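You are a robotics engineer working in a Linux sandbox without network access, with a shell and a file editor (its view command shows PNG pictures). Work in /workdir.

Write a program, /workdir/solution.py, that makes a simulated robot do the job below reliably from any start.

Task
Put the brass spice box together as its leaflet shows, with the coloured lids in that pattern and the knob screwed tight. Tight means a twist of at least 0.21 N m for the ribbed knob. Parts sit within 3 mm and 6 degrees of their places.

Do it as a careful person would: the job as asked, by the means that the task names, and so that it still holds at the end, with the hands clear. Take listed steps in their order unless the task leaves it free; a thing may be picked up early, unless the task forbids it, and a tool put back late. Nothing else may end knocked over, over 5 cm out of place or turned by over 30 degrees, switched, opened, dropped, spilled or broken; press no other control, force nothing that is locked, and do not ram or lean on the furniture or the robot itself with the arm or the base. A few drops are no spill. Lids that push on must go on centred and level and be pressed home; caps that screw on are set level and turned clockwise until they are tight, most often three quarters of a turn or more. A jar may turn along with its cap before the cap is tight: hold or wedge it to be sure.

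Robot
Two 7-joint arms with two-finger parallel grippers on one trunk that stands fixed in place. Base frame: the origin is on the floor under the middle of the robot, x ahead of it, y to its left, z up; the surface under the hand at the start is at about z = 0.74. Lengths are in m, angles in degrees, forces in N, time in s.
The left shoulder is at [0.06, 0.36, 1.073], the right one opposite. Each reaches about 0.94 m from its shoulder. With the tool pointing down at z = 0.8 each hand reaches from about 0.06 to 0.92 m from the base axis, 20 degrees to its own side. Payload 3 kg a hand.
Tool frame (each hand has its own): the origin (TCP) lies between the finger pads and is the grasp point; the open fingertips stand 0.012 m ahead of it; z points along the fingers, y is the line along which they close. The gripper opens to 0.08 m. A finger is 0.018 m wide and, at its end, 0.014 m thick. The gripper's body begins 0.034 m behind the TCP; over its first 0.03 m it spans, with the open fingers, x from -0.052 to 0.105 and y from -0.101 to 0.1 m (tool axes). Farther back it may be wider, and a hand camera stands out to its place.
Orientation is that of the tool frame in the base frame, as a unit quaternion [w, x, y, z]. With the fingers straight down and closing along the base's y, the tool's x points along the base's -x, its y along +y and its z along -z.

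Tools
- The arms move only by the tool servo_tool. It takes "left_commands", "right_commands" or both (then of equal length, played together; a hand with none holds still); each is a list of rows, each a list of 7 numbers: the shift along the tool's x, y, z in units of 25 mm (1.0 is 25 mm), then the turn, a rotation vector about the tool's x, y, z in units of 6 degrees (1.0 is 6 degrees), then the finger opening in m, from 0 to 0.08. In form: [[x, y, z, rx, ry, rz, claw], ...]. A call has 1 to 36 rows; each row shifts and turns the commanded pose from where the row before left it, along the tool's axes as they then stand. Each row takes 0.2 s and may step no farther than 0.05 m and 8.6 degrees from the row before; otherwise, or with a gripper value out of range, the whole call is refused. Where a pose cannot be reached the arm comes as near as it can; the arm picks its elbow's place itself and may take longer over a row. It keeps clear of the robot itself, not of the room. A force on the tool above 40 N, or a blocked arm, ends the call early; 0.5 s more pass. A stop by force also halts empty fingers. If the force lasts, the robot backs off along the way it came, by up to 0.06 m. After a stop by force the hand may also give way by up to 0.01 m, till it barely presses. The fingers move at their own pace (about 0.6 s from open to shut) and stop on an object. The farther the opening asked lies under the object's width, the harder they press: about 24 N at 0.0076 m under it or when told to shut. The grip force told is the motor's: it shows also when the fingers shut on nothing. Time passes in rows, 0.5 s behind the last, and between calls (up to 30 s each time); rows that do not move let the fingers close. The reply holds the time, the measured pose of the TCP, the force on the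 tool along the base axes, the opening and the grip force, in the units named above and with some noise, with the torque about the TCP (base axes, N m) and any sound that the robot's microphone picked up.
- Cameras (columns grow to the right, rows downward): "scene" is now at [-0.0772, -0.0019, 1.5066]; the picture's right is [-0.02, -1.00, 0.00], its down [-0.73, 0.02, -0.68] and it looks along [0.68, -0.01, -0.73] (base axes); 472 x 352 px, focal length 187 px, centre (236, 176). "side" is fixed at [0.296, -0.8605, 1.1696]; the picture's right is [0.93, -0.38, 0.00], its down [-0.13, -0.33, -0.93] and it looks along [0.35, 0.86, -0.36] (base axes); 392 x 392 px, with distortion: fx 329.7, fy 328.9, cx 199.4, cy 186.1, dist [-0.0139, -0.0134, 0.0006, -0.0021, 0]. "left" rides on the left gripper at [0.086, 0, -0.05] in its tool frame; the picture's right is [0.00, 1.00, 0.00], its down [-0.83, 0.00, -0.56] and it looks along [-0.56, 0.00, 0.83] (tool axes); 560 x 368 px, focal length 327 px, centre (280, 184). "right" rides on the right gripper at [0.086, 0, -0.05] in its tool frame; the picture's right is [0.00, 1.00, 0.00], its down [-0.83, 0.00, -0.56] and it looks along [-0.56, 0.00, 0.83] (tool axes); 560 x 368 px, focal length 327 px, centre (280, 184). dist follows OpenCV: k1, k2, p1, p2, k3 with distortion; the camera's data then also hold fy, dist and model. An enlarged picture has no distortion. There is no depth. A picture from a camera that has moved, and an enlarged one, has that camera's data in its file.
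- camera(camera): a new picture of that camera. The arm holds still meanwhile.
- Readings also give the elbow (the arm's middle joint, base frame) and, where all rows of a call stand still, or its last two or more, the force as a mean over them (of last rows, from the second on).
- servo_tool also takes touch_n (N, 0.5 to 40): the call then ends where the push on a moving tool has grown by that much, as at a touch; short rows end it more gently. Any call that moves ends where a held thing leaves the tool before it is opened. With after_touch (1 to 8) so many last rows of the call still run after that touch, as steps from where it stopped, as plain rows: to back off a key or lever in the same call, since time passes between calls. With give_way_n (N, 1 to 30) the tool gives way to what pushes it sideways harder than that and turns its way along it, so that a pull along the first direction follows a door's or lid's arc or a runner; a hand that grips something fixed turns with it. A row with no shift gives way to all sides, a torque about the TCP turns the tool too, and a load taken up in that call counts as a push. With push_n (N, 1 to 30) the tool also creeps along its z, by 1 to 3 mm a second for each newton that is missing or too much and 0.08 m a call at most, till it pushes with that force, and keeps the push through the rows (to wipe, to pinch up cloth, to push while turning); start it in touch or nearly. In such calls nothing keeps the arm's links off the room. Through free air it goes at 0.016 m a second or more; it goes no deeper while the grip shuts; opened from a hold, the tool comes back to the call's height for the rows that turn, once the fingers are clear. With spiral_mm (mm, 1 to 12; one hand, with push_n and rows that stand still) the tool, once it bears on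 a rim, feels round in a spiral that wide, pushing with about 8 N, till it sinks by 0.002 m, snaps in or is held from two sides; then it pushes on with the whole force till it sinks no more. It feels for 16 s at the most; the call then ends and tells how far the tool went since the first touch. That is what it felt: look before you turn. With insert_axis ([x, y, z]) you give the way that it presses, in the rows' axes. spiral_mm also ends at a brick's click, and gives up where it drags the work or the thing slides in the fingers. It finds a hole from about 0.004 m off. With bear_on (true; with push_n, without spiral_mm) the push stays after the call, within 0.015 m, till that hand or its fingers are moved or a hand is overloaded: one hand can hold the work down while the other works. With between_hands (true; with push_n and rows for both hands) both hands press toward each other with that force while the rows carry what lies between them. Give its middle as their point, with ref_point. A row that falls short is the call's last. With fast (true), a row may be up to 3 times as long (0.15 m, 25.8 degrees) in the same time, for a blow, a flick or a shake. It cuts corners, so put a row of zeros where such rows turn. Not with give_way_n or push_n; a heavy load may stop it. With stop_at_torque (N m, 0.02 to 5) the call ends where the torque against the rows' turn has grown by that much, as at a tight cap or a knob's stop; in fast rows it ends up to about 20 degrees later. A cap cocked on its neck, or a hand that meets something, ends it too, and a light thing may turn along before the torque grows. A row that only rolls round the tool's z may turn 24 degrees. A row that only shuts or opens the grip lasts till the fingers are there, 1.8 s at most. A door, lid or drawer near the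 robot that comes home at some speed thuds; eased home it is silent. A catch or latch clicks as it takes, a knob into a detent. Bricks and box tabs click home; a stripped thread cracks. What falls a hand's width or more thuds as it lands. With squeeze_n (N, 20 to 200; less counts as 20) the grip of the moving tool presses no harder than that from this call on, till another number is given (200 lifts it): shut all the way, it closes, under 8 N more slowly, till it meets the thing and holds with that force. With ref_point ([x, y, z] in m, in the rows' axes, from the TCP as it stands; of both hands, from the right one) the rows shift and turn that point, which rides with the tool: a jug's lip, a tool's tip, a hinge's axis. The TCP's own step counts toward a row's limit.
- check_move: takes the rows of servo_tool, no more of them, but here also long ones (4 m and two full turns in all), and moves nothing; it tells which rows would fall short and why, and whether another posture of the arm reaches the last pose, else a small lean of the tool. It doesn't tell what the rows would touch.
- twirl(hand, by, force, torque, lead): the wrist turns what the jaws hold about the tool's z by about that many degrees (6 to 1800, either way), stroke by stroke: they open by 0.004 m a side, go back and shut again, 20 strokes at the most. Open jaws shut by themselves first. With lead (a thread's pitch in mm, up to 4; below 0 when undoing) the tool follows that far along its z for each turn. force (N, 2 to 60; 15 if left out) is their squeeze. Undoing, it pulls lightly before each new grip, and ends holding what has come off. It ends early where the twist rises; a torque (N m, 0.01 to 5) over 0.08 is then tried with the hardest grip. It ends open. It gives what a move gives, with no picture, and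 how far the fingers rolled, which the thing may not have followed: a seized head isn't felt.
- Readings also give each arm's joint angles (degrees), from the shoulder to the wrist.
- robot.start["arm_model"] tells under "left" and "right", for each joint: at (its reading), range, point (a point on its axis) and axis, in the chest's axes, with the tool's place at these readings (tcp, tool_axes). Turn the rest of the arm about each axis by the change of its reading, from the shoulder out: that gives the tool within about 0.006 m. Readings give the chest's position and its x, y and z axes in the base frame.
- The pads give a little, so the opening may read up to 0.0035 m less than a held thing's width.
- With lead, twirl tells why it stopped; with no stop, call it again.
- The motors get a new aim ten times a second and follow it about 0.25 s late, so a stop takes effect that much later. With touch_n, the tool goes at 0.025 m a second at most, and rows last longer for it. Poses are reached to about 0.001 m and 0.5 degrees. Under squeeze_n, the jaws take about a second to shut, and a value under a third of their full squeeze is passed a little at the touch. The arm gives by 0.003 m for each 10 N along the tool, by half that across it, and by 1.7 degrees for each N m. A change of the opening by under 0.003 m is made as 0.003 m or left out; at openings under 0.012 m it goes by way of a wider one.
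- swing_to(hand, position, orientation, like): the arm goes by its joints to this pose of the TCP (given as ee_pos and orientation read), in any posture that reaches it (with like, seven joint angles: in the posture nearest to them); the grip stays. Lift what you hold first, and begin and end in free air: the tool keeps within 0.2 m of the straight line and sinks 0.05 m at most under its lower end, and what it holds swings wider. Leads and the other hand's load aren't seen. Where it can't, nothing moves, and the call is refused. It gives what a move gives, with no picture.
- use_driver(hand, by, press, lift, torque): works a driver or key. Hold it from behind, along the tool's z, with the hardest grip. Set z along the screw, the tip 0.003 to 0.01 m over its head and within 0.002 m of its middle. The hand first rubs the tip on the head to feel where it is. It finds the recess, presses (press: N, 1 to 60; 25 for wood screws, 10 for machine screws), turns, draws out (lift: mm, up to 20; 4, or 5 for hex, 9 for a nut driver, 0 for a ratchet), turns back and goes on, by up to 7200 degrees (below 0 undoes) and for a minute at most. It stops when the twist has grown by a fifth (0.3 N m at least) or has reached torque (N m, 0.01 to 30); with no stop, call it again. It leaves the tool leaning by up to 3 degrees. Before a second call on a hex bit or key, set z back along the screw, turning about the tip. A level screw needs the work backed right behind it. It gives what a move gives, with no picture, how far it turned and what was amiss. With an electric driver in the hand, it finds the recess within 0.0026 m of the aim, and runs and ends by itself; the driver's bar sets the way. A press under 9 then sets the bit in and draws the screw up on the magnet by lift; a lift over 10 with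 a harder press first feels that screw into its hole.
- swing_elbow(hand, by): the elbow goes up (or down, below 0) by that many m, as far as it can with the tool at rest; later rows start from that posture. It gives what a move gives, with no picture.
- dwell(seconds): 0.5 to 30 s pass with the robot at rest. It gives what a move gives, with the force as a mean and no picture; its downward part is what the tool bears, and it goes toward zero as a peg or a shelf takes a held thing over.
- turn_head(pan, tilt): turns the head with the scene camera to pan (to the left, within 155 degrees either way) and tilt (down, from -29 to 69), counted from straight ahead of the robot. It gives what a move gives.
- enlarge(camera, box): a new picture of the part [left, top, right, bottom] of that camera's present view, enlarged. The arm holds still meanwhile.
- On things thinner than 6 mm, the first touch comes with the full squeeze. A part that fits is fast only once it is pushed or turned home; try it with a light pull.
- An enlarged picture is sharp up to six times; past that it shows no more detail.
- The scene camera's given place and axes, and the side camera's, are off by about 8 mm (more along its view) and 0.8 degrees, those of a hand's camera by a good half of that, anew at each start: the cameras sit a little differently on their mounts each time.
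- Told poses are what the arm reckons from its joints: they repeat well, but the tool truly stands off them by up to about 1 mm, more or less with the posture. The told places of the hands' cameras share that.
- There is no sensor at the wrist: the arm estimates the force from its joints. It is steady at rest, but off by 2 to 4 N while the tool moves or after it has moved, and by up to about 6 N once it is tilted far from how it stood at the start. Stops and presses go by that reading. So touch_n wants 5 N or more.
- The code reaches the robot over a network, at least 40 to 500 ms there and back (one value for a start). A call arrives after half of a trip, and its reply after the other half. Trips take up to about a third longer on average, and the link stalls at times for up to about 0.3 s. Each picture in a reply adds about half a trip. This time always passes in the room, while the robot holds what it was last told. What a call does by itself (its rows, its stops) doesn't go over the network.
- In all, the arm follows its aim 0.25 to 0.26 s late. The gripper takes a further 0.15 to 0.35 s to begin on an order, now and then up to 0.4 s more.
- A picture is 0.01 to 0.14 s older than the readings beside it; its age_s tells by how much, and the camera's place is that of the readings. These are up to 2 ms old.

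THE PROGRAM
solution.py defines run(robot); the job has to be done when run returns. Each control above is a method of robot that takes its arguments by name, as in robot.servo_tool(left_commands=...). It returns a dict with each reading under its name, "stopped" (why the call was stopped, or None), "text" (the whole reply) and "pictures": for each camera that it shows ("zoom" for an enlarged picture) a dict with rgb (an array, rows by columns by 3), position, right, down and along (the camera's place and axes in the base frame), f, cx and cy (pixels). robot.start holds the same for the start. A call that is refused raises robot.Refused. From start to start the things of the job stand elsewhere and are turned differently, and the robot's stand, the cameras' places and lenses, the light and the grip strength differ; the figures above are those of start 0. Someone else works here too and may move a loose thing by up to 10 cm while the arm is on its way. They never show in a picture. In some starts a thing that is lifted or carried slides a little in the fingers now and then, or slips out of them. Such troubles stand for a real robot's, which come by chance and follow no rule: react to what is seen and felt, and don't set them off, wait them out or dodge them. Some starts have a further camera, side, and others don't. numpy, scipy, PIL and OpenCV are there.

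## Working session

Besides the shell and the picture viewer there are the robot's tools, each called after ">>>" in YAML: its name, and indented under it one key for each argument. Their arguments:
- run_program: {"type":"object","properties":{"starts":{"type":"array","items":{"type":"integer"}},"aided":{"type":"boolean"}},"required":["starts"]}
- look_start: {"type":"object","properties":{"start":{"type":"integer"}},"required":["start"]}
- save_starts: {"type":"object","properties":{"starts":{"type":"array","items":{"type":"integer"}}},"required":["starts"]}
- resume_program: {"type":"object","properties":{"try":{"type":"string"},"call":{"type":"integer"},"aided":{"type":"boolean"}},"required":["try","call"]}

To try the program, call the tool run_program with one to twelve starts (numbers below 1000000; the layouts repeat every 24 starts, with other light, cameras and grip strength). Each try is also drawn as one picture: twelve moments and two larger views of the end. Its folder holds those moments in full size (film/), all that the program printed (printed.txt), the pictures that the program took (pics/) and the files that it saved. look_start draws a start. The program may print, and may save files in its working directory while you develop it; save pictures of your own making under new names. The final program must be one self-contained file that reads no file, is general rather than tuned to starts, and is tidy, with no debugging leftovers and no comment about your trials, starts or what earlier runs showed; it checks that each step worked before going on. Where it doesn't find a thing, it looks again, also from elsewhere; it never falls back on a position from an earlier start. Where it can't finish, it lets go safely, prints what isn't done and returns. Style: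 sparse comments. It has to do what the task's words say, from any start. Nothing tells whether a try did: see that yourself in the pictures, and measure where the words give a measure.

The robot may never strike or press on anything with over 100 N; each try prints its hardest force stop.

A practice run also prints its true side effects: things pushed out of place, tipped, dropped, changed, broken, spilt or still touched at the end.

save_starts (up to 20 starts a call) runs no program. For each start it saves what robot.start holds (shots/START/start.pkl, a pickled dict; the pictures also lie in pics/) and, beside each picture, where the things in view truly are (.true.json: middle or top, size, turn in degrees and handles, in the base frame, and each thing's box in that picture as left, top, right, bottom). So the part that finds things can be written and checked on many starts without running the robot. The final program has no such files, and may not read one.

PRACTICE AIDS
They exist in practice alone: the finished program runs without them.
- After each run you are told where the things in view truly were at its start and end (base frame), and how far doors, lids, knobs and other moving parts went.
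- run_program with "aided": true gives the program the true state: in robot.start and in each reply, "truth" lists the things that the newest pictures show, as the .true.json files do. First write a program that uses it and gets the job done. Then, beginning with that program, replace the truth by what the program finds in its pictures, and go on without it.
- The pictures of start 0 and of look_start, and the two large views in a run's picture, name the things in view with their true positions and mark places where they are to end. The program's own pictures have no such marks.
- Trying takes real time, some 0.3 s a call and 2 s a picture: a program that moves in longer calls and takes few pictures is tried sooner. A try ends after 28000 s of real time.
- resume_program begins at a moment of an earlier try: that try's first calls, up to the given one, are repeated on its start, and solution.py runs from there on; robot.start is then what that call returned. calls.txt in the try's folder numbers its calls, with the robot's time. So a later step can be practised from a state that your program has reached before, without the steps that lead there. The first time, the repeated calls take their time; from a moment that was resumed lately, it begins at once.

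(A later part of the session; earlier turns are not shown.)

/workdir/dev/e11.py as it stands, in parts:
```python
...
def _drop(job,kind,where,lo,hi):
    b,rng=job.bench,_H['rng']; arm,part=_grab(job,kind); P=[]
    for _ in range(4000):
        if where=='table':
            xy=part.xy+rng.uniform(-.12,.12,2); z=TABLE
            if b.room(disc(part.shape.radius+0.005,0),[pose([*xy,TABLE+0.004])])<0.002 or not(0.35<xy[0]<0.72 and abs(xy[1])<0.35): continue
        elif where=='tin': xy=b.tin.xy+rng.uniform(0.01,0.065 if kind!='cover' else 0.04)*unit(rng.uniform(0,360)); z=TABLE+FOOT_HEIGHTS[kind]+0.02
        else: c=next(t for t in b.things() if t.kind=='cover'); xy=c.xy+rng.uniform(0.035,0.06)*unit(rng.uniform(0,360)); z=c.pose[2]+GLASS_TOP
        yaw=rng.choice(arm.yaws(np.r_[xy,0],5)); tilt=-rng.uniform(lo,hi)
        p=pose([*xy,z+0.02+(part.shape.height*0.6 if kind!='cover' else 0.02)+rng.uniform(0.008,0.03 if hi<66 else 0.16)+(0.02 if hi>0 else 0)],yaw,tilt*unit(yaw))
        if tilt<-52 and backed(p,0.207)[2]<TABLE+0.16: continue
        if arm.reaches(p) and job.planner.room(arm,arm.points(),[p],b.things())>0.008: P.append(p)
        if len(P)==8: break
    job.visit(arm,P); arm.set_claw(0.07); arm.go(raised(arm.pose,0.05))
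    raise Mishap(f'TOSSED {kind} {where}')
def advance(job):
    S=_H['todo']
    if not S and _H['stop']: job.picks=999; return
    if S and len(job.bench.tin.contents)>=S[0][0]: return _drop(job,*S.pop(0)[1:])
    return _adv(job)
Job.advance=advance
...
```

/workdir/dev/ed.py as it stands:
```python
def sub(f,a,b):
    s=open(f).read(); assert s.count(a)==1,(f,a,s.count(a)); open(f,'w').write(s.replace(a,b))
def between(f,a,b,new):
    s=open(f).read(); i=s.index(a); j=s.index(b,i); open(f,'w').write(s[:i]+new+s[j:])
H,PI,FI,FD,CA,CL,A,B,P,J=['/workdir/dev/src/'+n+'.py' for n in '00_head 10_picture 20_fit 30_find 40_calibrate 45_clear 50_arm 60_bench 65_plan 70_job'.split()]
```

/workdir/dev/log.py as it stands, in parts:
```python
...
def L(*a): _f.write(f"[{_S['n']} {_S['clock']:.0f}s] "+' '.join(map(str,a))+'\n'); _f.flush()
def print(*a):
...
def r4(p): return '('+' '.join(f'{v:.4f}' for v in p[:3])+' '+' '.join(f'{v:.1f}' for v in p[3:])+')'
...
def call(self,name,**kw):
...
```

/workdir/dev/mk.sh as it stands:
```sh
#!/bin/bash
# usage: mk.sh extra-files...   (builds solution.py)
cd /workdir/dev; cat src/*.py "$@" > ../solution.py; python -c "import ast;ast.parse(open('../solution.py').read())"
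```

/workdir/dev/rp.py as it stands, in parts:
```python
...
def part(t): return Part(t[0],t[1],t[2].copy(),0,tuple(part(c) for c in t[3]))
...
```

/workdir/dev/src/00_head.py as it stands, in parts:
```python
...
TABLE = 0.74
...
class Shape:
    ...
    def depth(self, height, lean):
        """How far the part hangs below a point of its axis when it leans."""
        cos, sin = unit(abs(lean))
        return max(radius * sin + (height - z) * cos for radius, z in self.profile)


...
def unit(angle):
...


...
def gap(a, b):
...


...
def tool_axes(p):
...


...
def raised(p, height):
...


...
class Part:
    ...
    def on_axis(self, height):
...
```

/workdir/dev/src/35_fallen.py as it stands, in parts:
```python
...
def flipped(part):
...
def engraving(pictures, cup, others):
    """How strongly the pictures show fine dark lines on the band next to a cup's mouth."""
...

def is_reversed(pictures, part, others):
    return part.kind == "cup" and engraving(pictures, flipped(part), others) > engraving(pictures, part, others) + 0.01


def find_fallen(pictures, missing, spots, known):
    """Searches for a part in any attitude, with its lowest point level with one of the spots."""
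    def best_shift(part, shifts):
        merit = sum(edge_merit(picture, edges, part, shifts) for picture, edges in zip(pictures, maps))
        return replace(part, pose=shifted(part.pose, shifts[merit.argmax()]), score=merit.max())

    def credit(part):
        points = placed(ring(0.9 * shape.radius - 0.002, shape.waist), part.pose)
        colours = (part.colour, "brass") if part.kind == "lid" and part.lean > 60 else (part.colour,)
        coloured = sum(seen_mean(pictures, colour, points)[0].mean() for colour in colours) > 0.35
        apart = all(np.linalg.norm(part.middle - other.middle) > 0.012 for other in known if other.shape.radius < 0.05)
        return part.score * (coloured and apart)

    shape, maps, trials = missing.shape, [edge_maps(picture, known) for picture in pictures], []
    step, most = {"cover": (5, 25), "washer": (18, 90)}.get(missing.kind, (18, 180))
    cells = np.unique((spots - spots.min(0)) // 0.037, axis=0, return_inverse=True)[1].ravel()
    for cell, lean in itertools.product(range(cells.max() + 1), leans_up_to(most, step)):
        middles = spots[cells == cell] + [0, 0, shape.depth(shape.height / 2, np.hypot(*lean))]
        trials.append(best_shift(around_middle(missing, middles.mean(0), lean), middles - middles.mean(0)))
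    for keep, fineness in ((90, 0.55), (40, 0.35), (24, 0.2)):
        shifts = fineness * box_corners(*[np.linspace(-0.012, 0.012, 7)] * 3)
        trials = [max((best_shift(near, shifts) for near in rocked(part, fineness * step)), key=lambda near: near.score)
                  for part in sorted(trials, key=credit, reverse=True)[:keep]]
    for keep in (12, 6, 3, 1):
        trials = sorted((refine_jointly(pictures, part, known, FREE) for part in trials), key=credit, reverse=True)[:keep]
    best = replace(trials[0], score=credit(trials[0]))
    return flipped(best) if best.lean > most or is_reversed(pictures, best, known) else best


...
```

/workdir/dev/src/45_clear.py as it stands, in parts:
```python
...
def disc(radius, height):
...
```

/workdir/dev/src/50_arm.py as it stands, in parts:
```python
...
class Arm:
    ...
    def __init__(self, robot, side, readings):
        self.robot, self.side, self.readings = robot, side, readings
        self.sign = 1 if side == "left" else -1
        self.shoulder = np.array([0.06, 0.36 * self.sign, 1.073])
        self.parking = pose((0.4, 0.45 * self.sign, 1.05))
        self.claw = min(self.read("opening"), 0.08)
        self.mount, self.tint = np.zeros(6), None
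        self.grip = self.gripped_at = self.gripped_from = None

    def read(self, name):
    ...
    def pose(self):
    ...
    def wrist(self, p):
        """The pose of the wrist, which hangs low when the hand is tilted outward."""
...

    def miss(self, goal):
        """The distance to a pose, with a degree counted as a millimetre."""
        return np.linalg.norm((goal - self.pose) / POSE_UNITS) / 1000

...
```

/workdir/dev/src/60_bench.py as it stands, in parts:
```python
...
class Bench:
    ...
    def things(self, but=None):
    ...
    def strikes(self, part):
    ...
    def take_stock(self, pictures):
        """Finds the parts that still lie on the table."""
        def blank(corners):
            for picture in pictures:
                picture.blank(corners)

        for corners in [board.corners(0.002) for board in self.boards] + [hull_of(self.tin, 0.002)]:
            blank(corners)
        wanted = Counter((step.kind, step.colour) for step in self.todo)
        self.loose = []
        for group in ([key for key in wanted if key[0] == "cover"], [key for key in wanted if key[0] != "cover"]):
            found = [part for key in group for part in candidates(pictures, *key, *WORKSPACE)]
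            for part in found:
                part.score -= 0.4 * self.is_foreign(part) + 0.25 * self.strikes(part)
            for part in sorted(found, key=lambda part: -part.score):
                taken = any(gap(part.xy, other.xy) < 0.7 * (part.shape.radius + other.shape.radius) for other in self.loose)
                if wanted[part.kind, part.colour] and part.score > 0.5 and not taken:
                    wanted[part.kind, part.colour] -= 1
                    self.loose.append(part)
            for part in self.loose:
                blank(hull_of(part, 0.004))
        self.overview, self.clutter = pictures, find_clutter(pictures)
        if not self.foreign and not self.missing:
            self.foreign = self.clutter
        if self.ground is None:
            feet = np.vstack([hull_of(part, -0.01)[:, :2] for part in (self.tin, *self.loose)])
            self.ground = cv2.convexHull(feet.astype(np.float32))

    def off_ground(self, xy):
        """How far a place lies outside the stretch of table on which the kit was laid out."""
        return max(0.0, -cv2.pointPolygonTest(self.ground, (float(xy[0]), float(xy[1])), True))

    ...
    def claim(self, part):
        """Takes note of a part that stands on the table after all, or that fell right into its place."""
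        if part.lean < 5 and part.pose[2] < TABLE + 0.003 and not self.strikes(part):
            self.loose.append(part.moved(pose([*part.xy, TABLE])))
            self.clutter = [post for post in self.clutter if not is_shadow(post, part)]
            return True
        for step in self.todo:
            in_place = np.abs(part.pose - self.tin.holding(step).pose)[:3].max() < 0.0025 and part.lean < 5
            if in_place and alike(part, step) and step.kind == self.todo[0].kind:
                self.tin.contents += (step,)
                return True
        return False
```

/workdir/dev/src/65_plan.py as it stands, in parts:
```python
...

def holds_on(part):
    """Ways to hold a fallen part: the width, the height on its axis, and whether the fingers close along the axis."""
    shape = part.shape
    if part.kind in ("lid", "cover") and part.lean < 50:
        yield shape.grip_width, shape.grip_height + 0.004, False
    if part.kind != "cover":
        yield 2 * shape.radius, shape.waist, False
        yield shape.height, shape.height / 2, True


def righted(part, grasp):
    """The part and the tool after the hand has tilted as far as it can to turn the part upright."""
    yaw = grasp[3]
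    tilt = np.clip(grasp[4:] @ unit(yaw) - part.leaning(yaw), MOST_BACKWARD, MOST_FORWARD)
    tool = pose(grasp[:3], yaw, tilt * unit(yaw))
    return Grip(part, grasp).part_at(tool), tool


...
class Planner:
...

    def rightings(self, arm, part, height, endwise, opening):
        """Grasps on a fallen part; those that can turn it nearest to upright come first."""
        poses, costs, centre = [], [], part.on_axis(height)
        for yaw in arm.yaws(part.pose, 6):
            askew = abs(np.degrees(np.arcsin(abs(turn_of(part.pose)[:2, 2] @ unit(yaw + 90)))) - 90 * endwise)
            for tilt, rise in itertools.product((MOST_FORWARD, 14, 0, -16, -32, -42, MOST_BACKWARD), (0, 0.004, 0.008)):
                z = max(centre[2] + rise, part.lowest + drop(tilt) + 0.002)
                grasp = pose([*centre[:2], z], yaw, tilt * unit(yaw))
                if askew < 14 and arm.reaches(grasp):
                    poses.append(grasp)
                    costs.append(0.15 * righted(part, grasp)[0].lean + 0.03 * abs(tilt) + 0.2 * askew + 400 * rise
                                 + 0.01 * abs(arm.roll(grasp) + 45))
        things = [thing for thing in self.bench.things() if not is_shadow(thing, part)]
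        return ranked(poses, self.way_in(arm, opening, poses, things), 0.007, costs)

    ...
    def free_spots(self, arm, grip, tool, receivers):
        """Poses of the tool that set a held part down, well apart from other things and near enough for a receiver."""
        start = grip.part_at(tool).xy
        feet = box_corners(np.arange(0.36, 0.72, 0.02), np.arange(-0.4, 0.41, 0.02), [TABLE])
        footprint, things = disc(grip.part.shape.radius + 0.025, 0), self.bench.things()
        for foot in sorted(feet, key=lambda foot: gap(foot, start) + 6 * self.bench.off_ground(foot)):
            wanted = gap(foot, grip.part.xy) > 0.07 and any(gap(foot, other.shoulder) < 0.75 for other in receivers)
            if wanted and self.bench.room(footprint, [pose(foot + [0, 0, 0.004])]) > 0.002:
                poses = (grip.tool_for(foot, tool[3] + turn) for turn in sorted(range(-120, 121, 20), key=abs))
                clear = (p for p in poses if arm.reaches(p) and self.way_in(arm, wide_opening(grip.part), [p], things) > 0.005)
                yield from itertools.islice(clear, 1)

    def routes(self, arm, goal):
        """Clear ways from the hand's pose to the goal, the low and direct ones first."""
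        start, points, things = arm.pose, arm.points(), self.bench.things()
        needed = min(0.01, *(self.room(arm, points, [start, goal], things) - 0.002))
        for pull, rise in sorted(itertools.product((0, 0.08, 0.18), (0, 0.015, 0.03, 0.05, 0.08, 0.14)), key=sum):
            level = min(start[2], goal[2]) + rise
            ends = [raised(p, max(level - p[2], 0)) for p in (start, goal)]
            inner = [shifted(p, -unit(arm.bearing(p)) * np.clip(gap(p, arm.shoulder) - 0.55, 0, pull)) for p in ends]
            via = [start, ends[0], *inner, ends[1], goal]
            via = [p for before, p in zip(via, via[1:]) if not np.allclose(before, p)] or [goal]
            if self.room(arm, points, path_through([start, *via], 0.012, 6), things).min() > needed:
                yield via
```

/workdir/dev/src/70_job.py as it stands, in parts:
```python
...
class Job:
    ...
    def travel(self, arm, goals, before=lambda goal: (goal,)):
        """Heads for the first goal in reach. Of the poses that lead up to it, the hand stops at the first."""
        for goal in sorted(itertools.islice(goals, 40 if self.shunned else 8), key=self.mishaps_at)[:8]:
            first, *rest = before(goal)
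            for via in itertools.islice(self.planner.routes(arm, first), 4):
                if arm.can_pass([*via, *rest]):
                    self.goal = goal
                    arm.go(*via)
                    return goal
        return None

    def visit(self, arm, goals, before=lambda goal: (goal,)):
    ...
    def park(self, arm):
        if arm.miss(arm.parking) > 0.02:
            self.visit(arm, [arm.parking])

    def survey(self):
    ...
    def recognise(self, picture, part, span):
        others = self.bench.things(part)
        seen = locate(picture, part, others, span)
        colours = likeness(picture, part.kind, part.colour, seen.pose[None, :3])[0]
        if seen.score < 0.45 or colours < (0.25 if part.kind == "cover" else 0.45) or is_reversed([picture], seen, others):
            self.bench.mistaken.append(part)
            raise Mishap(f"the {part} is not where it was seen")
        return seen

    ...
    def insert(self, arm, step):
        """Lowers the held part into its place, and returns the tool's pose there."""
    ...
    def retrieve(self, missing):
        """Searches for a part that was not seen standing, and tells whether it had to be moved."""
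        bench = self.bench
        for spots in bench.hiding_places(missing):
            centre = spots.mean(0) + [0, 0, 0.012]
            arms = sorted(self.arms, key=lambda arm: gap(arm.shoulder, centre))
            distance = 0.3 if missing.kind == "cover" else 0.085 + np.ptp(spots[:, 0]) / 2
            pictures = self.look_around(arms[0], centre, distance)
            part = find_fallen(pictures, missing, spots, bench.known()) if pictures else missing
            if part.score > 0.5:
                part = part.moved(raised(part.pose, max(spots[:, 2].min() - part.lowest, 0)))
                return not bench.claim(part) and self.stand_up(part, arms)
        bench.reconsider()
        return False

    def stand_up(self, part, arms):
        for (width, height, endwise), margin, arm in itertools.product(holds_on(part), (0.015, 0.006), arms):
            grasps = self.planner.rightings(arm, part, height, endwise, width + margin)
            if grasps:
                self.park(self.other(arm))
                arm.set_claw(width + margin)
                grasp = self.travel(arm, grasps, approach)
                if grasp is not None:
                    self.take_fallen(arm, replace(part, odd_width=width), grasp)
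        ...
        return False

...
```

```bash
cd /workdir; ls runs/024_start3 | head; sed -n 552,556p runs/024_start3/calls.txt | cut -c1-400; sed -n 120,131p runs/024_start3/log.txt | cut -c1-420; cat > /tmp/f1.py <<'E'
import sys; sys.path.insert(0,'/workdir/dev')
import glob
exec(''.join(open(f).read() for f in sorted(glob.glob('/workdir/dev/src/*.py'))))
C=[('left',(0.5879,0.2287,0.8261,-115.1,58.5,39.5)),('left',(0.5208,0.2369,0.8272,-115.2,57.8,41.0)),('left',(0.5139,0.2934,0.8521,-133.1,65.3,36.4)),('left',(0.6901,-0.1140,0.8194,-144.8,70.9,48.7)),('left',(0.6934,0.3171,0.8026,-72.5,-22.6,72.5)),('right',(0.6907,-0.1491,0.7648,128.6,31.4,-38.7))]
for s,p in C:
    a=Arm(None,s,{s+'_opening':0.08}); p=np.array(p); w=a.wrist(p); along=tool_axes(p)[:,2]; fl=p[:3]-0.207*along
    out=(fl-w[:3])/0.088; ax=np.cross(along,out)
    print(s,w.round(3),'flange',fl.round(3),'axis6',ax.round(2))
E
python /tmp/f1.py
```

```text
calls.txt
film
film.png
log.txt
pics
printed.txt
rec.pkl
solution.py
552 740.5 s servo_tool
553 741.5 s servo_tool
554 744.2 s servo_tool
555 745.4 s servo_tool
556 746.9 s servo_tool
[506 674s] SURVEY posts 221 boards [([0.84, -0.14], [0.82, 0.29]), ([0.81, -0.86], [0.81, -0.5])] cover [0.574 0.29 ] 0.93; knob [0.727 0.224] 1.00; white lid [ 0.634 -0.256] 0.99; red lid [ 0.613 -0.136] 0.97; green lid [ 0.751 -0.154] 0.94; blue lid [ 0.562 -0.283] 0.93; orange washer [0.736 0.311] 0.91; green lid [ 0.799 -0.307] 0.90; cup [ 0.853 -0.229] 0.90; red lid [ 0.874 -0.319] 0.86; blue lid [0.742 0.02 ] 0
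[506 674s] PICK right cup (0.6910 -0.1540 0.7400 0.0 0.0 0.0) n39 (0.6910 -0.1540 0.7730 49.1 0.0 0.0) room 14 
[512 684s]   locate cup (0.6902 -0.1572 0.7408 0.0 0.0 0.0) moved [-0.8 -3.2  0.8] score 0.21 like 0.71 T[err -0.8 -4.2 dz 9.8 tilt 90]
[512 684s] PRINT Looking again, as the cup is not where it was seen.
[536 709s]   locate tin (0.5686 0.0527 0.7409 -96.5 0.0 0.0) moved [-0.3 -0.1  0.9] score 0.75 like 0.96 T[err -0.4 -0.3 dz 0.9 tilt 0]
[536 709s] SURVEY posts 239 boards [([0.84, -0.14], [0.82, 0.29]), ([0.81, -0.86], [0.81, -0.5])] cover [0.58 0.29] 0.91; knob [0.727 0.227] 1.00; white lid [ 0.634 -0.256] 1.00; red lid [ 0.613 -0.133] 0.99; green lid [ 0.799 -0.307] 0.97; blue lid [ 0.562 -0.283] 0.97; cup [ 0.853 -0.229] 0.97; green lid [ 0.751 -0.154] 0.96; red lid [ 0.874 -0.319] 0.90; blue lid [0.742 0.02 ] 0.85; orange washer [0.736 0.311] 0.8
[547 726s] FALLEN cup n3 at [ 0.696 -0.151  0.743] -> (0.7011 -0.1666 0.7608 0.0 56.5 -70.4) lean 90 score 0.67 cpu 7 T[spice cup 90 [-1. -0. -0.]]
[550 739s] RIGHT right w0.042 (0.6904 -0.1533 0.7611 128.8 31.3 -39.0) resid 12
[551 739s]   locate cup (0.7011 -0.1664 0.7608 0.0 56.5 -70.4) moved [ 0.1  0.2 -0.4] score 0.61 like 0.25 T[err 10.1 -13.4 dz 29.8 tilt 90]
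[554 744s]     r {'touch_n': 7} (0.6907 -0.1491 0.7648 128.6 31.4 -38.7) F [-0.9, -0.6, 0.7] tz 0.13 op 0.0568 | stopped in row 10 (right hand): the arm was blocked (forearm on something outside); the co
[555 745s]     r {'touch_n': 10} (0.6916 -0.1485 0.7646 128.9 31.6 -38.6) F [-0.7, -1.0, 1.4] tz 0.08 op 0.0568 | None
[555 745s] PRINT Looking again, as the fingers met something beside the fallen cup.
left [  0.385   0.194   0.917 -13.967   0.      0.   ] flange [0.426 0.119 0.895] axis6 [-0.41  0.04 -0.91]
left [  0.321   0.197   0.923 -14.957   0.      0.   ] flange [0.361 0.124 0.895] axis6 [-0.45  0.1  -0.89]
left [ 0.308  0.271  0.939 -8.347  0.     0.   ] flange [0.339 0.196 0.907] axis6 [-0.4   0.22 -0.89]
left [  0.474  -0.161   0.86  -36.953   0.      0.   ] flange [ 0.52  -0.231  0.834] axis6 [-0.22  0.21 -0.95]
left [ 0.676  0.112  0.893 -3.875  0.     0.   ] flange [0.753 0.125 0.853] axis6 [-0.39 -0.35 -0.85]
right [ 0.528 -0.087  0.907 18.489  0.     0.   ] flange [ 0.591 -0.026  0.898] axis6 [ 0.51 -0.41  0.76]
```

```bash
cd /workdir/dev; cp -r src /tmp/src_024; cat > /tmp/p1.py <<'E'
import sys; sys.path.insert(0,'/workdir/dev')
from ed import *
F='/workdir/dev/src/35_fallen.py'
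# A
sub(F,'''def is_reversed(pictures, part, others):
    return part.kind == "cup" and engraving(pictures, flipped(part), others) > engraving(pictures, part, others) + 0.01''',
'''def is_reversed(pictures, part, others, margin=0.0):
    if part.kind != "cup":
        return part.kind == "washer" and part.lean > 90
    return engraving(pictures, flipped(part), others) > engraving(pictures, part, others) + margin''')
sub(F,"return flipped(best) if best.lean > most or is_reversed(pictures, best, known) else best","return flipped(best) if is_reversed(pictures, best, known) else best")
sub(H,'''        cos, sin = unit(abs(lean))
        return max(radius * sin + (height - z) * cos''','''        cos, sin = unit(lean)
        return max(radius * abs(sin) + (height - z) * cos''')
sub(J,'''        if seen.score < 0.45 or colours < (0.25 if part.kind == "cover" else 0.45) or is_reversed([picture], seen, others):
''','''        alright = seen.score > 0.45 and colours > (0.25 if part.kind == "cover" else 0.45)
        if not alright or is_reversed([picture], seen, others, 0.01):
''')
# B
sub(P,'''        for pull, rise in sorted(itertools.product((0, 0.08, 0.18), (0, 0.015, 0.03, 0.05, 0.08, 0.14)), key=sum):
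''','''        rises, plumbs = (0, 0.015, 0.03, 0.05, 0.08, 0.14), (0, 0.01) if np.abs([start[4:], goal[4:]]).max() > 30 else (0,)
        for pull, rise, plumb in sorted(itertools.product((0, 0.08, 0.18), rises, plumbs), key=sum):
''')
sub(P,'''            via = [start, ends[0], *inner, ends[1], goal]
''','''            if plumb:
                inner = [pose(p[:3], p[3]) for p in inner]
                if not all(map(arm.reaches, inner)):
                    continue
            via = [start, ends[0], *inner, ends[1], goal]
''')
sub(J,"itertools.islice(self.planner.routes(arm, first), 4)","itertools.islice(self.planner.routes(arm, first), 5)")
sub(J,'''        if arm.miss(arm.parking) > 0.02:
            self.visit(arm, [arm.parking])
''','''        if arm.miss(arm.parking) > 0.02 and self.travel(arm, [arm.parking]) is None:
            self.visit(arm, [raised(arm.pose, arm.parking[2] - arm.pose[2])])
            arm.swing_home()
''')
sub(A,'''        self.claw = min(self.read("opening"), 0.08)
''','''        self.posture, self.claw = list(self.read("joint angles")), min(self.read("opening"), 0.08)
''')
sub(A,'''    def miss(self, goal):''','''    def swing_home(self):
        x, y, z, w = Rotation.from_matrix(tool_axes(self.parking)).as_quat().tolist()
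        self.call("swing_to", hand=self.side, position=self.parking[:3].tolist(), orientation=[w, x, y, z], like=self.posture)

    def miss(self, goal):''')
# C
between(P,'def holds_on','def righted','''def holds_on(part):
    """Ways to hold a fallen part: the width, the point between the pads, and whether they close along its axis."""
    shape = part.shape
    if part.kind in ("lid", "cover") and part.lean < 50:
        yield shape.grip_width, part.on_axis(shape.grip_height + 0.004), False
    if part.kind != "cover":
        yield 2 * shape.radius, part.on_axis(shape.waist), False
        yield shape.height, part.middle, True
    if part.kind == "lid" and 60 < part.lean < 120:
        yield 0.009, part.on_axis(0.0045) + [0, 0, shape.radius], True


''')
sub(P,"def rightings(self, arm, part, height, endwise, opening):","def rightings(self, arm, part, centre, endwise, opening):")
sub(P,"poses, costs, centre = [], [], part.on_axis(height)","poses, costs = [], []")
sub(J,"for (width, height, endwise), margin, arm in","for (width, centre, endwise), margin, arm in")
sub(J,"rightings(arm, part, height, endwise, width + margin)","rightings(arm, part, centre, endwise, width + margin)")
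# D
sub(B,"0.25 * self.strikes(part)","0.5 * self.strikes(part)")
sub(B,"part.pose[2] < TABLE + 0.003 and not self.strikes(part):","part.pose[2] < TABLE + 0.003 and self.strikes(part) < 2:")
sub(J,'''                return not bench.claim(part) and self.stand_up(part, arms)
''','''                if bench.claim(part):
                    return False
                if self.stand_up(part, arms):
                    return True
''')
# E
sub(B,'''    def off_ground(self, xy):
        """How far a place lies outside the stretch of table on which the kit was laid out."""
        return max(0.0, -cv2''','''    def off_ground(self, xy, radius=0.0):
        """How far a disc sticks out of the stretch of table on which the kit was laid out."""
        return max(0.0, radius - cv2''')
sub(P,'''        footprint, things = disc(grip.part.shape.radius + 0.025, 0), self.bench.things()
        for foot in sorted(feet, key=lambda foot: gap(foot, start) + 6 * self.bench.off_ground(foot)):''','''        radius, things = grip.part.shape.radius, self.bench.things()
        footprint = disc(radius + 0.025, 0)
        for foot in sorted(feet, key=lambda foot: gap(foot, start) + 6 * self.bench.off_ground(foot, radius)):''')
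E
python /tmp/p1.py && ./mk.sh log.py && cat t_f2.py | head -40; grep -n "024_start3" -r *.py | head -3; sed -n 338,352p ../runs/024_start3/log.txt | cut -c1-250
```

```text
from rp import *
from fl import crop
def fcases(*tags):
    for d in runs(*tags):
        R=recs(d)
        for i,r in enumerate(R):
            if 'fallen' in r:
                m,n,c,ext,known,q,s=r['fallen']; yield d,R[i-n+1:i+1],part(m),c,ext,[part(k) for k in known],part(q),s
if __name__=='__main__':
  ims=[]
  for d,rs,m,c,ext,known,q,s in fcases('022'):
    if ext[2]<0.02 or s>0.6: continue
    for r in rs:
        p=PIC(r); ims.append(crop(p,draw(p,[q],1,known),c,170))
  save('x',grid(ims,3))
[1254 1702s]   locate cover (0.5760 0.2901 0.7398 0.0 0.0 0.0) moved [ 2.   0.1 -0.2] score 0.79 like 0.56 T[err -1.0 -0.9 dz -0.2 tilt 0]
[1256 1703s]   locate cover (0.5756 0.2903 0.7397 0.0 0.0 0.0) moved [-0.4  0.2 -0.1] score 0.66 like 0.38 T[err -1.4 -0.7 dz -0.3 tilt 0]
[1257 1706s]     l {'touch_n': 7} (0.5753 0.2900 0.7925 -36.7 -0.1 0.0) F [0.4, -0.1, 1.3] tz 0.09 op 0.037 | None
[1259 1708s]   locate cover (0.5755 0.2899 0.7394 0.0 0.0 0.0) moved [ 0.1 -0.1 -0.3] score 0.83 like 0.93 T[err -0.5 -0.1 dz -0.6 tilt 0]
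[1259 1708s]   held cover d [ 0. -0. -0.] [-0.1 -0. ] score 0.86 T[err -0.5 -0.1 dz -0.6 tilt 0]
[1260 1710s] PRINT Looking again, as the left hand finds no clear way.
[1261 1722s] SETDOWN
[1264 1724s]   held cover d [ 0.  -0.2  0.1] [ 0. -0.] score 0.78 T[err 0.0 -0.1 dz 0.0 tilt 0]
[1265 1727s]     l {'touch_n': 7} (0.5804 0.3599 0.8118 -36.8 -0.0 0.4) F [1.2, -2.0, -0.8] tz -0.11 op 0.0215 | stopped in row 10 (left hand): the force on the tool changed by as much as was asked; the 
[1266 1728s]     l {'touch_n': 10} (0.5804 0.3591 0.8105 -36.8 -0.0 0.4) F [-1.3, -3.3, 0.7] tz 0.03 op 0.0215 | stopped in row 3 (left hand): the force on the tool changed by as much as was asked; the c
[1266 1728s] PRINT Looking again, as something is in the way of the cover.
[1267 1729s] SETDOWN
[1270 1731s]   held cover d [ 3.4 -0.9 -3.8] [ 0.1 -0.3] score 0.73 T[err -2.3 -0.5 dz 28.0 tilt 11]
[1271 1735s]     l {'touch_n': 7} (0.5427 0.3593 0.7927 -36.8 -0.2 0.2) F [0.4, -1.3, -0.6] tz 0.0 op 0.0215 | stopped in row 15 (left hand): the force on the tool changed by as much as was asked; the 
[1272 1736s]     l {'touch_n': 10} (0.5427 0.3593 0.7926 -36.8 -0.2 0.2) F [0.5, -1.7, -0.8] tz 0.01 op 0.0215 | stopped in row 3 (left hand): the force on the tool changed by as much as was asked; the c
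```

```bash
cd /workdir/dev; python - <<'E'
from ed import *
sub('e11.py',"(part.shape.height*0.6 if kind!='cover' else 0.02)","(part.shape.height*0.6 if kind!='cover' else 0.045)")
sub('e11.py',"    S=_H['todo']\n","""    S=_H['todo']
    if not _H.get('swung'):
        _H['swung']=1; a=job.arms[0]; job.park(job.arms[1]); job.visit(a,[pose((0.5,-0.1,0.9),120,(20,0))]); job.visit(a,[raised(a.pose,0.15)]); a.swing_home(); L('SWUNG',r4(a.pose),a.read('joint angles'))
""")
E
cat > sc1.py <<'E'
def SCEN(rng): return [(1,'cup','table',70,95),(4,'cup','tin',35,65),(7,'lid','table',80,115),(9,'lid','tin',0,60),(12,'lid','tin',70,110),(14,'cover','tin',0,0),(15,'washer',rng.choice(['table','glass']),70,95),(16,'knob','table',70,100)],True
E
./mk.sh log.py e11.py sc1.py
```

```text
(no output)
```

>>> run_program:
  starts: [1,12,2]
  aided: true

```text
start 1: the program ran to its end; ended at 7778 s after 3688 calls; force stops 1, the hardest at 40 N; side effects: spice lid3 on the floor; picture: runs/025_start1/film.png
truly, at the start (base frame, m): round spice tin middle [0.465, -0.033, 0.755], turned 3.0 degrees; spice cup middle [0.547, -0.19, 0.757], turned 11.0 degrees; spice cup middle [0.633, -0.175, 0.757], turned 171.0 degrees; spice cup middle [0.713, -0.38, 0.757], turned -117.0 degrees; spice cup middle [0.68, -0.239, 0.757], turned -89.0 degrees; spice cup middle [0.383, -0.194, 0.757], turned 161.0 degrees; spice cup middle [0.357, -0.299, 0.757], turned 8.0 degrees; spice cup middle [0.862, -0.303, 0.757], turned 6.0 degrees; white cup lid middle [0.744, -0.185, 0.75], turned 78.0 degrees; red cup lid middle [0.534, -0.315, 0.75], turned 133.0 degrees; green cup lid middle [0.754, -0.257, 0.75], turned 125.0 degrees; blue cup lid middle [0.75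, -0.08, 0.75], turned 10.0 degrees; red cup lid middle [0.816, -0.407, 0.75], turned 69.0 degrees; green cup lid middle [0.614, -0.357, 0.75], turned 42.0 degrees; blue cup lid middle [0.67, -0.04, 0.75], turned 13.0 degrees; glazed cover middle [0.595, 0.197, 0.773], turned -86.0 degrees
truly, at the end (base frame, m): round spice tin middle [0.465, -0.033, 0.755], turned 3.0 degrees; spice cup middle [0.496, -0.08, 0.761], turned -151.0 degrees; spice cup middle [0.521, -0.031, 0.761], turned 148.0 degrees; spice cup middle [0.436, 0.014, 0.761], turned -31.0 degrees; spice cup middle [0.491, 0.016, 0.761], turned -97.0 degrees; spice cup middle [0.44, -0.083, 0.761], turned -178.0 degrees; spice cup middle [0.465, -0.033, 0.761], turned 50.0 degrees; spice cup middle [0.409, -0.035, 0.761], turned 154.0 degrees; white cup lid middle [0.465, -0.033, 0.782], turned 117.0 degrees; red cup lid middle [0.44, -0.083, 0.782], turned 180.0 degrees; green cup lid middle [0.436, 0.014, 0.782], turned 177.0 degrees; blue cup lid middle [-0.155, -1.495, 0.01], turned 59.0 degrees; red cup lid middle [0.491, 0.017, 0.782], turned 119.0 degrees; green cup lid middle [0.496, -0.08, 0.782], turned 90.0 degrees; blue cup lid middle [0.52, -0.031, 0.782], turned -50.0 degrees; glazed cover middle [0.595, 0.197, 0.773], turned -86.0 degrees

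start 12: the program ran to its end; ended at 3707 s after 1966 calls; force stops 0; side effects: none; picture: runs/025_start12/film.png
truly, at the start (base frame, m): round spice tin middle [0.607, 0.0, 0.755], turned -90.0 degrees; spice cup middle [0.763, -0.164, 0.757], turned 52.0 degrees; spice cup middle [0.328, -0.149, 0.757], turned 168.0 degrees; spice cup middle [0.511, -0.21, 0.757], turned -125.0 degrees; spice cup middle [0.408, -0.379, 0.757], turned 72.0 degrees; spice cup middle [0.643, -0.242, 0.757], turned -52.0 degrees; spice cup middle [0.642, -0.326, 0.757], turned 76.0 degrees; spice cup middle [0.44, -0.11, 0.757], turned -171.0 degrees; white cup lid middle [0.758, -0.04, 0.75], turned 144.0 degrees; red cup lid middle [0.425, -0.006, 0.75], turned 14.0 degrees; green cup lid middle [0.712, -0.26, 0.75], turned -2.0 degrees; blue cup lid middle [0.77, 0.045, 0.75], turned -168.0 degrees; red cup lid middle [0.735, -0.342, 0.75], turned 56.0 degrees; green cup lid middle [0.838, -0.352, 0.75], turned 79.0 degrees; blue cup lid middle [0.674, -0.161, 0.75], turned 177.0 degrees; glazed cover middle [0.603, 0.239, 0.773], turned -88.0 degrees
truly, at the end (base frame, m): round spice tin middle [0.607, 0.0, 0.755], turned -90.0 degrees; spice cup middle [0.607, 0.057, 0.761], turned 90.0 degrees; spice cup middle [0.608, 0.0, 0.761], turned 179.0 degrees; spice cup middle [0.656, -0.027, 0.761], turned 177.0 degrees; spice cup middle [0.608, -0.056, 0.761], turned 120.0 degrees; spice cup middle [0.559, -0.028, 0.761], turned 112.0 degrees; spice cup middle [0.554, 0.021, 0.769], turned -172.0 degrees; spice cup middle [0.655, 0.028, 0.761], turned -22.0 degrees; white cup lid middle [0.608, 0.0, 0.782], turned -19.0 degrees; red cup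 lid middle [0.608, -0.055, 0.782], turned 49.0 degrees; green cup lid middle [0.656, -0.027, 0.782], turned 34.0 degrees; blue cup lid middle [0.655, 0.028, 0.782], turned 123.0 degrees; red cup lid middle [0.607, 0.057, 0.782], turned 106.0 degrees; green cup lid middle [0.547, 0.003, 0.777], turned 155.0 degrees; blue cup lid middle [0.559, -0.028, 0.782], turned 138.0 degrees; glazed cover middle [0.607, 0.0, 0.795], turned 39.0 degrees

start 2: the program ran to its end; ended at 6175 s after 3188 calls; force stops 2, the hardest at 40 N; side effects: none; picture: runs/025_start2/film.png
truly, at the start (base frame, m): round spice tin middle [0.607, 0.1, 0.755], turned -90.0 degrees; spice cup middle [0.465, -0.032, 0.757], turned 80.0 degrees; spice cup middle [0.642, -0.077, 0.757], turned -115.0 degrees; spice cup middle [0.578, -0.23, 0.757], turned 91.0 degrees; spice cup middle [0.67, -0.25, 0.757], turned -140.0 degrees; spice cup middle [0.44, -0.2, 0.757], turned 147.0 degrees; spice cup middle [0.463, -0.277, 0.757], turned 53.0 degrees; spice cup middle [0.335, 0.002, 0.757], turned 99.0 degrees; white cup lid middle [0.751, 0.204, 0.75], turned -22.0 degrees; red cup lid middle [0.638, -0.165, 0.75], turned -117.0 degrees; green cup lid middle [0.772, 0.015, 0.75], turned 8.0 degrees; blue cup lid middle [0.443, 0.063, 0.75], turned 39.0 degrees; red cup lid middle [0.755, -0.122, 0.75], turned -76.0 degrees; green cup lid middle [0.778, -0.224, 0.75], turned -124.0 degrees; blue cup lid middle [0.74, -0.055, 0.75], turned -102.0 degrees; glazed cover middle [0.632, 0.346, 0.773], turned -89.0 degrees
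truly, at the end (base frame, m): round spice tin middle [0.607, 0.1, 0.755], turned -90.0 degrees; spice cup middle [0.656, 0.128, 0.761], turned 61.0 degrees; spice cup middle [0.559, 0.129, 0.761], turned 75.0 degrees; spice cup middle [0.608, 0.157, 0.761], turned 149.0 degrees; spice cup middle [0.558, 0.073, 0.761], turned -17.0 degrees; spice cup middle [0.608, 0.044, 0.761], turned 178.0 degrees; spice cup middle [0.607, 0.1, 0.761], turned 135.0 degrees; spice cup middle [0.656, 0.073, 0.761], turned 172.0 degrees; white cup lid middle [0.607, 0.099, 0.782], turned -45.0 degrees; red cup lid middle [0.608, 0.045, 0.782], turned -84.0 degrees; green cup lid middle [0.568, 0.032, 0.764], turned 162.0 degrees; blue cup lid middle [0.437, 0.395, 0.75], turned 1.0 degrees; red cup lid middle [0.755, -0.122, 0.75], turned -76.0 degrees; green cup lid middle [0.656, 0.073, 0.782], turned -84.0 degrees; blue cup lid middle [0.74, -0.055, 0.75], turned -102.0 degrees; glazed cover middle [0.632, 0.346, 0.773], turned -89.0 degrees
```

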